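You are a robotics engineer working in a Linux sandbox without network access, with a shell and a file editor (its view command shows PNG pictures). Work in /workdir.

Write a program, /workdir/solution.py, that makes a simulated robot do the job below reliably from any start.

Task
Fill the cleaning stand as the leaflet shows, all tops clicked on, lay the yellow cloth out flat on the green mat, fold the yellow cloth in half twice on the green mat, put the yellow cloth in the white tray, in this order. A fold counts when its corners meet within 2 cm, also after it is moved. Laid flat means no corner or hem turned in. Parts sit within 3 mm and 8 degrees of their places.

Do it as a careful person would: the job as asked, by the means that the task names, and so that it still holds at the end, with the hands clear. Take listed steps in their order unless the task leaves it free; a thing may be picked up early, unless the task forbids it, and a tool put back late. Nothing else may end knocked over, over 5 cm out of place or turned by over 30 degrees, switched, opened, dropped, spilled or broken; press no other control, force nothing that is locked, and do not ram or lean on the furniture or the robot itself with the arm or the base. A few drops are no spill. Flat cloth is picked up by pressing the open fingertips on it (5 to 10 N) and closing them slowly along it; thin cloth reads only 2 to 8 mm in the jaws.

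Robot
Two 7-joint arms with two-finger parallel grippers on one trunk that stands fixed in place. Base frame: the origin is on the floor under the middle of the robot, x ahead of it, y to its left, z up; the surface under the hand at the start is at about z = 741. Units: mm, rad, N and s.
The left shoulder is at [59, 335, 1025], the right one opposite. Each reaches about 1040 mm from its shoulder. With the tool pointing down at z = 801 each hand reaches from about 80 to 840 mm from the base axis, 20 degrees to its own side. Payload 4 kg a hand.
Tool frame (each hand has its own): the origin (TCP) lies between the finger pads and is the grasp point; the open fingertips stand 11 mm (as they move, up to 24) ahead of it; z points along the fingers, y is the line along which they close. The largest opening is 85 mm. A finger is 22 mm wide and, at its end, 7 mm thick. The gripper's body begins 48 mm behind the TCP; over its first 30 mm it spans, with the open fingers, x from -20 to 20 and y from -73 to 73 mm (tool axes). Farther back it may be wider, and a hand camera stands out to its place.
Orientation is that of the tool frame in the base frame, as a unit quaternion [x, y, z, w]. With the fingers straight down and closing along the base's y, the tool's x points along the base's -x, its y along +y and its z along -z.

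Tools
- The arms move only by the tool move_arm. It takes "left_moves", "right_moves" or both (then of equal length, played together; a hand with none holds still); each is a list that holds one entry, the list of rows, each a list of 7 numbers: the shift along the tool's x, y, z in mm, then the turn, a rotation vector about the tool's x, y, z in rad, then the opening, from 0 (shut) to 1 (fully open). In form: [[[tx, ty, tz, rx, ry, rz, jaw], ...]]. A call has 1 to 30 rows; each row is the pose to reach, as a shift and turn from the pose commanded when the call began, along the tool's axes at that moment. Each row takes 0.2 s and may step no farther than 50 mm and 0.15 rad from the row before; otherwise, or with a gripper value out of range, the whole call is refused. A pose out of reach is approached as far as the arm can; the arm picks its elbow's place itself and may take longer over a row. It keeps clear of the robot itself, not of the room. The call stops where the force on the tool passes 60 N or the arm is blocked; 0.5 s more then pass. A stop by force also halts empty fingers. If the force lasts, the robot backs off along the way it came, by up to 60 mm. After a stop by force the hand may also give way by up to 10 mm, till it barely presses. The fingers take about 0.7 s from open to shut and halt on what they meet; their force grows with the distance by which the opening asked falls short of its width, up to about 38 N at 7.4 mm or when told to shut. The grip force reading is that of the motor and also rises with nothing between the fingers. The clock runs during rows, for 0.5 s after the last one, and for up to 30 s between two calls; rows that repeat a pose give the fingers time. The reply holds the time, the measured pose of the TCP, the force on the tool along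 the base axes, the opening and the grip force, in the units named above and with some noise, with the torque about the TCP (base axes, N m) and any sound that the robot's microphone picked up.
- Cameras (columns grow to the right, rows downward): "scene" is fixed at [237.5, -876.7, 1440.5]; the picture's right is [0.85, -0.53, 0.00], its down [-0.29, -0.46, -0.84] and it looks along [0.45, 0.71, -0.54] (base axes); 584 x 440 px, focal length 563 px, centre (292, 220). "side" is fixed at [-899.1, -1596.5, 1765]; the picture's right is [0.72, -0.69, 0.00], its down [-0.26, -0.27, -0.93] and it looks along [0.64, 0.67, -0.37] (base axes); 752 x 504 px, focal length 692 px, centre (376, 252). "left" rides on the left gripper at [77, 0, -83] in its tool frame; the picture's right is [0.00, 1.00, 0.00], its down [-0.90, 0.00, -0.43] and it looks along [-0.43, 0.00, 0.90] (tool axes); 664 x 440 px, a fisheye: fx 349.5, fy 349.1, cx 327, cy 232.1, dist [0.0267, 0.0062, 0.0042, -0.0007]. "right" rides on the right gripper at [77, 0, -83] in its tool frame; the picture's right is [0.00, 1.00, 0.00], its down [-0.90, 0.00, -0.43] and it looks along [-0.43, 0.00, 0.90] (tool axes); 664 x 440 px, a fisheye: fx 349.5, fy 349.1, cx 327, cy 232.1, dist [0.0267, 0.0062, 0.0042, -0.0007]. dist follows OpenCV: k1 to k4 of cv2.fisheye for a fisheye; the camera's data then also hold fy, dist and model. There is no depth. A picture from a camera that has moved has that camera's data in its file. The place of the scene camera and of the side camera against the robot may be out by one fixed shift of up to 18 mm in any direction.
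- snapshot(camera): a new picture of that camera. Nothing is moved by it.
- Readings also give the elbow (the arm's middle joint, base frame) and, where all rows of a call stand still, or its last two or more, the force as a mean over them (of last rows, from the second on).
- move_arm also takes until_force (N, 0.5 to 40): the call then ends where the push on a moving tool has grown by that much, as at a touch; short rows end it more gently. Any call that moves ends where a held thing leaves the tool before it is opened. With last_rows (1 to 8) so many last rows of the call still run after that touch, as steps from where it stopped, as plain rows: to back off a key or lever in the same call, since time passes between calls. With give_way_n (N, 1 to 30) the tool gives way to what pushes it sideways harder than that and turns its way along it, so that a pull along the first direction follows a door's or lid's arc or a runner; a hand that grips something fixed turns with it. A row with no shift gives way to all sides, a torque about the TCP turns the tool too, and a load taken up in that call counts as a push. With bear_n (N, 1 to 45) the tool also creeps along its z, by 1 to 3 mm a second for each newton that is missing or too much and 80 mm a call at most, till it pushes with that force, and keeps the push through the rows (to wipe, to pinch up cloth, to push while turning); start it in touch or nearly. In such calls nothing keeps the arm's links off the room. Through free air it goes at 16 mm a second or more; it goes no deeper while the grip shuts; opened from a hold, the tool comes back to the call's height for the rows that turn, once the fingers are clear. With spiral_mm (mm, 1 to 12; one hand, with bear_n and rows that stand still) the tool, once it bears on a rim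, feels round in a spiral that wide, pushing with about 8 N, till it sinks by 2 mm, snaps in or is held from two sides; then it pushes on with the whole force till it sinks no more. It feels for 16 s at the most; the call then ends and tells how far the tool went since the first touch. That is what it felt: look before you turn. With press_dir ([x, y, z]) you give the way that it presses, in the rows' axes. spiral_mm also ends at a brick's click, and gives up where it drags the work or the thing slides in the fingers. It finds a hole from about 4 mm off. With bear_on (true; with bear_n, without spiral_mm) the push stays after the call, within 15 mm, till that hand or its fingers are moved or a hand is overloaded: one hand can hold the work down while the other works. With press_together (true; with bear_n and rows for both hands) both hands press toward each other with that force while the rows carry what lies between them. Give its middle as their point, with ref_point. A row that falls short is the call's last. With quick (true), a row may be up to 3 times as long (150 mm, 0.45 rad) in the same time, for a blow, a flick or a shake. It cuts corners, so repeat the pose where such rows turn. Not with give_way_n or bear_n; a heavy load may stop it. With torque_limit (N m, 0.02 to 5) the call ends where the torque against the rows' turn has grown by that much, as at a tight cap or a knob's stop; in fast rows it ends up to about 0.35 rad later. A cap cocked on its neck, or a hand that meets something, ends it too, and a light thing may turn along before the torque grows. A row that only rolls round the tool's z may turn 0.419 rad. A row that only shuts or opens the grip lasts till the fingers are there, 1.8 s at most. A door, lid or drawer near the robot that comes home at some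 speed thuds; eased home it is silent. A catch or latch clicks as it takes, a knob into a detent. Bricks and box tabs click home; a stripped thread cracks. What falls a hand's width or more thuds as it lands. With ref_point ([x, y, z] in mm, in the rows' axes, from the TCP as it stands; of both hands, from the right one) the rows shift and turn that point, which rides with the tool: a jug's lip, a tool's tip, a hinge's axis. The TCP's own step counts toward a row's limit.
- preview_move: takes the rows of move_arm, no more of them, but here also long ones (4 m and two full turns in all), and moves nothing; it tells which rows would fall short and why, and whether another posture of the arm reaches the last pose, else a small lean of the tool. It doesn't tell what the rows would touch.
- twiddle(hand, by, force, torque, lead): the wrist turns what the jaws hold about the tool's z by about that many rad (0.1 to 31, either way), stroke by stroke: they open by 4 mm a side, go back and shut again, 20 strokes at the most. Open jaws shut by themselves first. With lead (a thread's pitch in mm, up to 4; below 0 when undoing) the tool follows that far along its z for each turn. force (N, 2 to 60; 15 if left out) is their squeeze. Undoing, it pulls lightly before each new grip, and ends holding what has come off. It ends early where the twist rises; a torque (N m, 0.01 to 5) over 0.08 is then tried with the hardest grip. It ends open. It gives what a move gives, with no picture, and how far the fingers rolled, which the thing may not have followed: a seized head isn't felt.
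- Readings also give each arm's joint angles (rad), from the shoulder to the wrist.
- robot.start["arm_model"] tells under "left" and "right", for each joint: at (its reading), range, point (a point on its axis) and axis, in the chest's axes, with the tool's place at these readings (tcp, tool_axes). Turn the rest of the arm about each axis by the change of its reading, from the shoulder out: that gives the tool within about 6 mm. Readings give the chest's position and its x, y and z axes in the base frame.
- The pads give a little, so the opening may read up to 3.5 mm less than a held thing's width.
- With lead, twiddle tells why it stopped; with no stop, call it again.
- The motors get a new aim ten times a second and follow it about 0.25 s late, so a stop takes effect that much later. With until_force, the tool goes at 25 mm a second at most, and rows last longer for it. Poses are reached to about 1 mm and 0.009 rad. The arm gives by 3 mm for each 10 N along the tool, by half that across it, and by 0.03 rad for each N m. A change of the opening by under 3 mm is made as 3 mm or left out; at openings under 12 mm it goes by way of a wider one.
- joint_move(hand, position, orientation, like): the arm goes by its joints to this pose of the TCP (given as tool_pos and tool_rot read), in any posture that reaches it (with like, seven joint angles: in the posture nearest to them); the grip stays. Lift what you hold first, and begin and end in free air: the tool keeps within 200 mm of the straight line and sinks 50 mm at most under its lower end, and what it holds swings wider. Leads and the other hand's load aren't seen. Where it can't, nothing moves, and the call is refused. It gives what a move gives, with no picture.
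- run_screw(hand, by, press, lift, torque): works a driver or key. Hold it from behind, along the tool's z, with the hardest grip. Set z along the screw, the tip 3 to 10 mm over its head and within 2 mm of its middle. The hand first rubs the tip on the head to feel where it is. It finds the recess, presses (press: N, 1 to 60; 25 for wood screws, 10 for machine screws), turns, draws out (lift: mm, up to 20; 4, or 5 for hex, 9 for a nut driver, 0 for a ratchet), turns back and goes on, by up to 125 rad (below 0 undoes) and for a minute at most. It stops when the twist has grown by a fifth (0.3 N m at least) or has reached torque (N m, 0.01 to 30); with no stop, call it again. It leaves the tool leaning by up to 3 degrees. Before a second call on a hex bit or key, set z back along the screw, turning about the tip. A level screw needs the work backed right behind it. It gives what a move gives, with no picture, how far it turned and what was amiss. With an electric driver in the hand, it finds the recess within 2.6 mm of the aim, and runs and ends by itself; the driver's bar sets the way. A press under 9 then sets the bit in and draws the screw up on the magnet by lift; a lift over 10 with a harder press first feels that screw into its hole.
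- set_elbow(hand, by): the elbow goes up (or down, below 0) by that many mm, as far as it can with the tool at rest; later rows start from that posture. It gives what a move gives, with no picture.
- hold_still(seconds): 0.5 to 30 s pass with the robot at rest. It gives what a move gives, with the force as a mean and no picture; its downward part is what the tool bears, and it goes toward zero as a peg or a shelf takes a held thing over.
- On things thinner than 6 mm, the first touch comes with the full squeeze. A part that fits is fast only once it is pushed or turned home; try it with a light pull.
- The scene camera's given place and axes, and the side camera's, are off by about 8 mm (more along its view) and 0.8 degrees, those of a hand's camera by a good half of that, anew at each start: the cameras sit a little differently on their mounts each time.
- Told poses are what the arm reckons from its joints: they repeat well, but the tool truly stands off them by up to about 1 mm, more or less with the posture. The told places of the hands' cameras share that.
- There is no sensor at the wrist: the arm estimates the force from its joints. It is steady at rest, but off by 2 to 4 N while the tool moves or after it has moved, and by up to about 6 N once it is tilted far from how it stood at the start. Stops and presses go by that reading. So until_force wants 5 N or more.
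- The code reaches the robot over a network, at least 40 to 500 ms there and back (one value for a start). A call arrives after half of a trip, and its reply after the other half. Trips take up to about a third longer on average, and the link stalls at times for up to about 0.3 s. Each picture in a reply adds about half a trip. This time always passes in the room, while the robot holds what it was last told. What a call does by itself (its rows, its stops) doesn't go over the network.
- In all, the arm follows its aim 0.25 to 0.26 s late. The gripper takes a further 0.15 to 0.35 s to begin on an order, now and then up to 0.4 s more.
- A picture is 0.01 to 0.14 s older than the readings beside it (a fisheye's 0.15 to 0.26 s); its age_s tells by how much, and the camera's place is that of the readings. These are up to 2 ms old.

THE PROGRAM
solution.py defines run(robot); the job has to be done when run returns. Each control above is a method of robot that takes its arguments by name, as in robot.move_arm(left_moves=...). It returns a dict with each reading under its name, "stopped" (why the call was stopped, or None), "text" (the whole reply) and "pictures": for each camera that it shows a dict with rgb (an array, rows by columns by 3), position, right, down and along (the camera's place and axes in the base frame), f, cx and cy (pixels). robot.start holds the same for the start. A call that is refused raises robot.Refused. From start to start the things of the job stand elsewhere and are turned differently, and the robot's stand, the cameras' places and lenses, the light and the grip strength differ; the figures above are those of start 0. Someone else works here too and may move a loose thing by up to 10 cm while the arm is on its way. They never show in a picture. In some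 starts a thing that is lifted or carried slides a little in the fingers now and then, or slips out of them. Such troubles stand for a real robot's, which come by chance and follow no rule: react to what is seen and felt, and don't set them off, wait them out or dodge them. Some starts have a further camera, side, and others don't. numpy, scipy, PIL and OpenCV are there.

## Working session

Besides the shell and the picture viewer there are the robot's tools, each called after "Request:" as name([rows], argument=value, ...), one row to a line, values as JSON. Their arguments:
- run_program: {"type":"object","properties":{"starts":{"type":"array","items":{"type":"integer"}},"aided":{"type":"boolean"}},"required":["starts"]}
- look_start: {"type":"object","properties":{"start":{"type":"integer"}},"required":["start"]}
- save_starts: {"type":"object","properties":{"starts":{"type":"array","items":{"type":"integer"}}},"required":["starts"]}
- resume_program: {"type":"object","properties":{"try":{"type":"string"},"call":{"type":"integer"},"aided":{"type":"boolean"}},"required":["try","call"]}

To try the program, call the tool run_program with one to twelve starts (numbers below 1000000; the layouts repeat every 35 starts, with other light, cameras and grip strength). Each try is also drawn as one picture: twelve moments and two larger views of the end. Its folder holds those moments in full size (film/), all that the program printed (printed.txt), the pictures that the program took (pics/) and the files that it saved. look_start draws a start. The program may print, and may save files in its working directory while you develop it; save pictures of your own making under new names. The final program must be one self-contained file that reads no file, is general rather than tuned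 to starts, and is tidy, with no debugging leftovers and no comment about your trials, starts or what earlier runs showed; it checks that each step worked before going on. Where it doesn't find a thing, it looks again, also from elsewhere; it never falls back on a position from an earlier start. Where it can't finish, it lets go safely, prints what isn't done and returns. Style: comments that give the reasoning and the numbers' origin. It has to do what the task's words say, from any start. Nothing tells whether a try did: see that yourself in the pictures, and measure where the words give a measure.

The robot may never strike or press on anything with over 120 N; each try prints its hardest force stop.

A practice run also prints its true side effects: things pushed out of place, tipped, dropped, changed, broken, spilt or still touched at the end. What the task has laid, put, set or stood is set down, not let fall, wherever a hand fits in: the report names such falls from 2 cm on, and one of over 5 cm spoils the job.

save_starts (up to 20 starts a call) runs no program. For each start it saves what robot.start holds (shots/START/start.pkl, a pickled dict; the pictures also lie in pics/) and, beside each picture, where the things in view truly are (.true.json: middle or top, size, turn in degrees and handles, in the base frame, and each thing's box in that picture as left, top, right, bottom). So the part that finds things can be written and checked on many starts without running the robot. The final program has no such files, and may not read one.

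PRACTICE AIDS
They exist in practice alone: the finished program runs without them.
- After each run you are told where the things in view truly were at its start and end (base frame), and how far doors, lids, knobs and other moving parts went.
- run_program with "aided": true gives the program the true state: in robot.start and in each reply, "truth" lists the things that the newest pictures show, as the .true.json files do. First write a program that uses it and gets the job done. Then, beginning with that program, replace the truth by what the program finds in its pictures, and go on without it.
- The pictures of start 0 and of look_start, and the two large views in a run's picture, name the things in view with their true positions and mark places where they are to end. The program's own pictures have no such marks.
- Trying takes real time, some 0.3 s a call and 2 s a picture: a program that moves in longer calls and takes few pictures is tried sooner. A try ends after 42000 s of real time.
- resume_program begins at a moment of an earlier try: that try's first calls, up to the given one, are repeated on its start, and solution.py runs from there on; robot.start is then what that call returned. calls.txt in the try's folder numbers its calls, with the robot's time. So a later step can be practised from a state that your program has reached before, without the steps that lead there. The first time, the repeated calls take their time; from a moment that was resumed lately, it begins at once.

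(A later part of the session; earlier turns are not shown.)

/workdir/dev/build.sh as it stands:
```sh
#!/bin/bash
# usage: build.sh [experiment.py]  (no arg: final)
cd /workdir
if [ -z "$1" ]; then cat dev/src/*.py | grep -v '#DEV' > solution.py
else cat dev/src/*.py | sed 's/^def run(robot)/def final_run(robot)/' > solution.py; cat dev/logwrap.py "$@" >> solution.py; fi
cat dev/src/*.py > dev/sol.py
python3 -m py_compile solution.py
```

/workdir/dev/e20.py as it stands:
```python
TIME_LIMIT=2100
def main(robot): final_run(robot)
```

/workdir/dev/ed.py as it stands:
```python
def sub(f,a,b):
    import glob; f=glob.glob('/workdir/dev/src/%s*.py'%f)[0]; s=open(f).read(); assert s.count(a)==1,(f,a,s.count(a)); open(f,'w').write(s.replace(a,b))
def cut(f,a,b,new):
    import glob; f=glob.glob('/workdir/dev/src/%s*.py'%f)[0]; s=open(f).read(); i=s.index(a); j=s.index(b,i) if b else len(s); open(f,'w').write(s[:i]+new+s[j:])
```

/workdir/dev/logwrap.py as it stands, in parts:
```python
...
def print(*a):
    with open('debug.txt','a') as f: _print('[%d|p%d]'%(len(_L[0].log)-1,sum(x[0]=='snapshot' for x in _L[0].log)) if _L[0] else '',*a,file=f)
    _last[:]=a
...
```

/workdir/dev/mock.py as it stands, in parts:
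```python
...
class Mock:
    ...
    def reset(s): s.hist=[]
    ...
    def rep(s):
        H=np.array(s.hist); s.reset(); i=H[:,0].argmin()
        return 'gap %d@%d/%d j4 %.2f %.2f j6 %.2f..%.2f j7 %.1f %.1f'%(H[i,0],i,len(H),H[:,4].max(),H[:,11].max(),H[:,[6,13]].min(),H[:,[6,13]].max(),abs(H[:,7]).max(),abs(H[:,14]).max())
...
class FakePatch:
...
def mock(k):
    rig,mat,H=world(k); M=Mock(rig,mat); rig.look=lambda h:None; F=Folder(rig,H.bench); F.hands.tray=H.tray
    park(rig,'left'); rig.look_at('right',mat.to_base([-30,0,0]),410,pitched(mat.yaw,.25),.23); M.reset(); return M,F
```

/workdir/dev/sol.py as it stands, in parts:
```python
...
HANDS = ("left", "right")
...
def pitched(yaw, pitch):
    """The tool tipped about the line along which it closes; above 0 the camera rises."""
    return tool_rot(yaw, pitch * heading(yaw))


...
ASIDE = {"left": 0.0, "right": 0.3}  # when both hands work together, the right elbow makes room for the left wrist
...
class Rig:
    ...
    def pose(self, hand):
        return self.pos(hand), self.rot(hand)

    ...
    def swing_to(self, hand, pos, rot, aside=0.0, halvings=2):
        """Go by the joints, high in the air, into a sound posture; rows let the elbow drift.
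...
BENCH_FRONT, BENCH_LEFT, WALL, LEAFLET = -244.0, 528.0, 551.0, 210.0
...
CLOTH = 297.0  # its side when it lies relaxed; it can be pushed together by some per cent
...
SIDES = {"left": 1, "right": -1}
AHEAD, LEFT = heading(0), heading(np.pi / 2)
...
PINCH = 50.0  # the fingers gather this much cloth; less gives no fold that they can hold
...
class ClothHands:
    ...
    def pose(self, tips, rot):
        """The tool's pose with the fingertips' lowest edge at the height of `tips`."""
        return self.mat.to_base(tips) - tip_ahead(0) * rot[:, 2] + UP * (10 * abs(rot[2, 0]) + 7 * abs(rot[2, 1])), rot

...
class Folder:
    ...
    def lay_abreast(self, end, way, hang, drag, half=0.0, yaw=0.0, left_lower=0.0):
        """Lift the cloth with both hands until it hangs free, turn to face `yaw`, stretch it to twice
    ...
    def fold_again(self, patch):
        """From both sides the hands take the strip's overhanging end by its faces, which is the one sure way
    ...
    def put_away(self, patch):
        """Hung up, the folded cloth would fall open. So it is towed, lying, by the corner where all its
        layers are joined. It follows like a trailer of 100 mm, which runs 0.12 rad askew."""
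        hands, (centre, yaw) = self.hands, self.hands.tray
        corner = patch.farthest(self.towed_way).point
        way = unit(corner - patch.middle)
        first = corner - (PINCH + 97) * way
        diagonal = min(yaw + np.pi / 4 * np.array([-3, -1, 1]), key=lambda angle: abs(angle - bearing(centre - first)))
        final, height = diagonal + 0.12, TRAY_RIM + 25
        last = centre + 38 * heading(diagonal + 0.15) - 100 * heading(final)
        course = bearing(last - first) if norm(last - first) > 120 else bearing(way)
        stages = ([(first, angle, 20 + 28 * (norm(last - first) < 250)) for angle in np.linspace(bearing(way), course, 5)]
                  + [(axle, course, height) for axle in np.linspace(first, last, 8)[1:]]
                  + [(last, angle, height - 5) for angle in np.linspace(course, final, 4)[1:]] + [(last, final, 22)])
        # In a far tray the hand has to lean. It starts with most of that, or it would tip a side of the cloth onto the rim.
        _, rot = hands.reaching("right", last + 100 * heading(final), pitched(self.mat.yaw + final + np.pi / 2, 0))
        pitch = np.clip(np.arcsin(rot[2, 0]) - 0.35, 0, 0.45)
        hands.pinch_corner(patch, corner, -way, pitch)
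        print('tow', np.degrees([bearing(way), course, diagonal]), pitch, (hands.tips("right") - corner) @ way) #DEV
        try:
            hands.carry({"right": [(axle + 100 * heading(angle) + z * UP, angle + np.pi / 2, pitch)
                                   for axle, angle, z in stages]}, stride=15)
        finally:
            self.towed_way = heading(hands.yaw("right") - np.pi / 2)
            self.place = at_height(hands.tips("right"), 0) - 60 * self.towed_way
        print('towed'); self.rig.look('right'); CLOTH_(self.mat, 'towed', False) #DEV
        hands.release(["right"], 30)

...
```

```bash
cd /workdir && python3 - <<'EOF'
import sys; sys.path.insert(0,'/workdir/dev')
from ed import *
sub('80',"(PINCH + 97)","(PINCH + 100)")
EOF
dev/build.sh dev/e20.py; cd dev; cat > t_m3.py <<'EOF'
from mock import *
import sol,sys
sol.CLOTH_=lambda *a,**k:0
def one(s):
    o=[]; P=[]; sol.print=lambda *a:P.append(a)
    M,F=mock(s); H=F.hands; mid=np.array([0,25,200.])
    for h,sd in SIDES.items(): F.rig.jaws[h]=0; F.rig.swing_to(h,*H.pose(mid+sd*110*LEFT,pitched(F.mat.yaw+sd*np.pi/2,0)),ASIDE[h])
    H.holding=set(HANDS); M.reset()
    try: F.lay_abreast([BENCH_FRONT-30,25,20],-AHEAD,245,130,half=CLOTH/2-24,left_lower=55); o.append(M.rep()[:8])
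    except Trouble as t: o.append(str(t)[-27:])
    M,F=mock(s); H=F.hands; F.towed_way=-AHEAD-LEFT
    try: F.put_away(FakePatch([(-116,45),(-116,-105),(34,-105),(34,45)])); t=[p for p in P if p[0]=='tow'][0]; o.append('%s %.2f '%(t[1],t[2])+M.rep())
    except Trouble as t: o.append(str(t)[-27:])
    M,F=mock(s); H=F.hands
    try: F.fold_again(FakePatch([(-270,45),(-270,-105),(25,-105),(25,45)])); o.append(M.rep())
    except Trouble as t: o.append(str(t)[-27:])
    return '%d '%s+' | '.join(o)
from multiprocessing import Pool
for l in Pool().map(one,range(35)): print(l)
EOF
python3 t_m3.py 2>&1 | cut -c1-190
```

```text
0 gap 220@ | [-135.   -53.8  -97. ] 0.00 gap 408@41/103 j4 2.04 1.78 j6 0.46..1.63 j7 0.0 1.4 | gap 98@73/101 j4 2.35 2.45 j6 1.03..1.65 j7 2.4 2.5
1 gap 220@ | [-135.    -53.68  -20.  ] 0.00 gap 422@41/104 j4 2.05 1.52 j6 0.58..1.41 j7 0.1 1.2 | gap 98@73/101 j4 2.36 2.09 j6 1.00..1.78 j7 2.5 2.6
2 gap 222@ | [-135.    -61.83  -15.  ] 0.00 gap 416@41/106 j4 2.04 1.44 j6 0.68..1.46 j7 0.0 1.3 | gap 98@73/101 j4 2.30 2.11 j6 0.99..1.73 j7 2.5 2.7
3 gap 227@ | [-135.    -66.42  -56.  ] 0.00 gap 427@41/100 j4 2.04 1.38 j6 0.69..1.44 j7 0.0 1.3 | gap 98@73/101 j4 2.22 2.03 j6 0.99..1.73 j7 2.6 2.7
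4 gap 220@ | [-135.    -57.44  -25.  ] 0.00 gap 473@41/103 j4 2.05 1.94 j6 0.34..1.45 j7 0.2 1.3 | gap 98@73/101 j4 2.31 2.45 j6 1.17..1.71 j7 2.5 2.3
5 gap 220@ | [-135.    -70.21  -28.  ] 0.00 gap 489@41/106 j4 2.05 1.65 j6 0.55..1.44 j7 0.2 1.2 | gap 98@73/101 j4 2.18 2.19 j6 1.07..1.71 j7 2.7 2.5
6 gap 220@ | [-135.    -75.78  -47.  ] 0.00 gap 408@41/99 j4 2.05 1.75 j6 0.50..1.63 j7 0.1 1.2 | gap 98@73/101 j4 2.50 2.31 j6 1.01..1.75 j7 2.4 2.5
7 gap 220@ | [-135.    -66.61  -56.  ] 0.00 gap 443@41/100 j4 2.05 1.77 j6 0.45..1.62 j7 0.1 1.4 | gap 98@73/101 j4 2.22 2.42 j6 1.07..1.69 j7 2.5 2.5
8 gap 220@ | [-135.    -48.17  -33.  ] 0.00 gap 329@41/102 j4 2.04 1.60 j6 0.57..1.47 j7 0.0 1.6 | gap 98@73/101 j4 2.25 2.47 j6 0.48..1.77 j7 2.4 2.7
9 gap 220@ | [-135.   -56.6  -41. ] 0.00 gap 437@41/103 j4 2.04 1.67 j6 0.53..1.44 j7 0.0 1.3 | gap 98@73/101 j4 2.32 2.27 j6 1.04..1.68 j7 2.5 2.5
10 gap 220@ | [-135.   -56.1  -35. ] 0.00 gap 436@41/103 j4 2.05 1.77 j6 0.46..1.41 j7 0.0 1.3 | gap 98@73/101 j4 2.36 2.34 j6 1.07..1.67 j7 2.5 2.5
11 gap 220@ | [-135.    -60.76  -12.  ] 0.00 gap 421@41/107 j4 2.04 1.51 j6 0.61..1.44 j7 0.0 1.5 | gap 98@73/101 j4 2.09 2.27 j6 1.03..1.69 j7 2.6 2.6
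12 gap 220@ | [-135.   -64.4  -13. ] 0.00 gap 442@41/106 j4 2.04 1.62 j6 0.55..1.42 j7 0.0 1.3 | gap 98@73/101 j4 2.22 2.25 j6 1.05..1.67 j7 2.6 2.6
13 gap 220@ | [-135.    -54.91  -11.  ] 0.00 gap 484@41/106 j4 2.05 1.83 j6 0.44..1.43 j7 0.2 1.4 | gap 98@73/101 j4 2.27 2.35 j6 1.10..1.72 j7 2.6 2.4
14 gap 220@ | [-135.    -71.76  -22.  ] 0.00 gap 373@41/106 j4 2.05 1.73 j6 0.50..1.64 j7 0.0 1.4 | gap 98@73/101 j4 2.44 2.41 j6 1.03..1.64 j7 2.4 2.5
15 gap 220@ | [-135.    -67.43  -39.  ] 0.00 gap 447@41/103 j4 2.05 1.82 j6 0.46..1.58 j7 0.1 1.2 | gap 98@73/101 j4 2.39 2.37 j6 1.07..1.68 j7 2.5 2.4
16 gap 220@ | [-135.    -75.51  -36.  ] 0.00 gap 428@41/102 j4 2.04 1.84 j6 0.41..1.57 j7 0.0 1.4 | gap 98@73/101 j4 2.33 2.45 j6 1.08..1.67 j7 2.5 2.4
17 gap 220@ | [-135.   -38.1  -78. ] 0.17 gap 310@41/107 j4 2.04 1.55 j6 0.58..1.32 j7 0.0 1.6 | gap 98@73/101 j4 2.43 2.18 j6 0.96..1.75 j7 2.4 2.6
18 gap 220@ | [-135.   -50.6  -28. ] 0.00 gap 423@41/104 j4 2.05 1.76 j6 0.48..1.43 j7 0.1 1.2 | gap 98@73/101 j4 2.46 2.30 j6 1.02..1.74 j7 2.5 2.5
19 gap 220@ | [-135.   -58.1  -12. ] 0.00 gap 441@41/107 j4 2.05 1.79 j6 0.46..1.42 j7 0.1 1.4 | gap 98@73/101 j4 2.27 2.43 j6 1.10..1.69 j7 2.5 2.5
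20 gap 220@ | [-135.    -55.84  -38.  ] 0.00 gap 408@41/103 j4 2.04 1.65 j6 0.56..1.51 j7 0.0 1.5 | gap 98@73/101 j4 2.19 2.43 j6 0.94..1.71 j7 2.5 2.6
21 gap 225@ | [-135.   -62.9  -59. ] 0.00 gap 472@41/100 j4 2.05 1.41 j6 0.69..1.42 j7 0.1 1.2 | gap 98@73/101 j4 2.16 1.99 j6 1.04..1.74 j7 2.7 2.7
22 gap 220@ | [-135.    -48.01  -70.  ] 0.00 gap 460@41/101 j4 2.05 1.71 j6 0.53..1.47 j7 0.1 1.3 | gap 98@73/101 j4 2.27 2.29 j6 1.06..1.69 j7 2.6 2.5
23 gap 220@ | [-135.    -77.55  -31.  ] 0.00 gap 450@41/102 j4 2.05 1.85 j6 0.44..1.62 j7 0.1 1.3 | gap 98@73/101 j4 2.33 2.45 j6 1.13..1.69 j7 2.5 2.4
24 gap 220@ | [-135.    -70.47  -39.  ] 0.00 gap 510@41/103 j4 2.06 1.81 j6 0.44..1.53 j7 0.3 1.2 | gap 98@73/101 j4 2.18 2.29 j6 1.12..1.74 j7 2.7 2.4
25 gap 239@ | [-135.    -37.77  -69.  ] 0.45 gap 315@42/110 j4 2.04 1.44 j6 0.24..1.24 j7 0.0 2.6 | gap 98@73/101 j4 2.13 1.97 j6 1.01..1.72 j7 2.7 2.9
26 gap 220@ | [-135.    -50.12  -98.  ] 0.00 gap 460@41/103 j4 2.05 1.74 j6 0.47..1.50 j7 0.1 1.4 | gap 98@73/101 j4 2.18 2.37 j6 1.13..1.71 j7 2.6 2.5
27 gap 220@ | [-135.    -73.36  -57.  ] 0.00 gap 455@41/103 j4 2.05 1.61 j6 0.55..1.54 j7 0.1 1.3 | gap 98@73/101 j4 2.23 2.18 j6 1.04..1.69 j7 2.6 2.6
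28 gap 221@ | [-135.    -64.15  -28.  ] 0.00 gap 367@41/104 j4 2.04 1.42 j6 0.67..1.47 j7 0.0 1.5 | gap 98@73/101 j4 2.18 2.26 j6 0.93..1.72 j7 2.5 2.7
29 gap 220@ | [-135.    -57.86  -56.  ] 0.00 gap 435@41/100 j4 2.05 1.91 j6 0.38..1.59 j7 0.1 1.4 | gap 98@73/101 j4 2.35 2.54 j6 1.07..1.68 j7 2.5 2.4
30 gap 220@ | [-135.    -50.77  -22.  ] 0.00 gap 404@41/104 j4 2.04 1.81 j6 0.44..1.43 j7 0.0 1.3 | gap 98@73/101 j4 2.48 2.40 j6 1.06..1.68 j7 2.4 2.4
31 gap 220@ | [-135.    -66.68  -45.  ] 0.00 gap 451@41/103 j4 2.05 1.84 j6 0.40..1.57 j7 0.1 1.3 | gap 98@73/101 j4 2.35 2.37 j6 1.10..1.68 j7 2.5 2.4
32 gap 225@ | [-135.    -66.53  -54.  ] 0.00 gap 429@41/100 j4 2.04 1.41 j6 0.69..1.48 j7 0.0 1.2 | gap 98@73/101 j4 2.28 2.04 j6 1.00..1.75 j7 2.6 2.7
33 gap 220@ | [-135.   -55.9  -50. ] 0.00 gap 421@41/100 j4 2.05 1.75 j6 0.50..1.49 j7 0.1 1.2 | gap 98@73/101 j4 2.44 2.32 j6 1.03..1.71 j7 2.5 2.5
34 gap 220@ | [-135.    -65.93  -28.  ] 0.00 gap 342@41/106 j4 2.04 1.61 j6 0.57..1.47 j7 0.0 1.4 | gap 98@73/101 j4 2.49 2.32 j6 1.00..1.70 j7 2.3 2.6
```

```bash
cd /workdir && rm -rf dev/src_r74 && cp -r dev/src dev/src_r74 && dev/build.sh dev/e20.py
```

```text
(no output)
```

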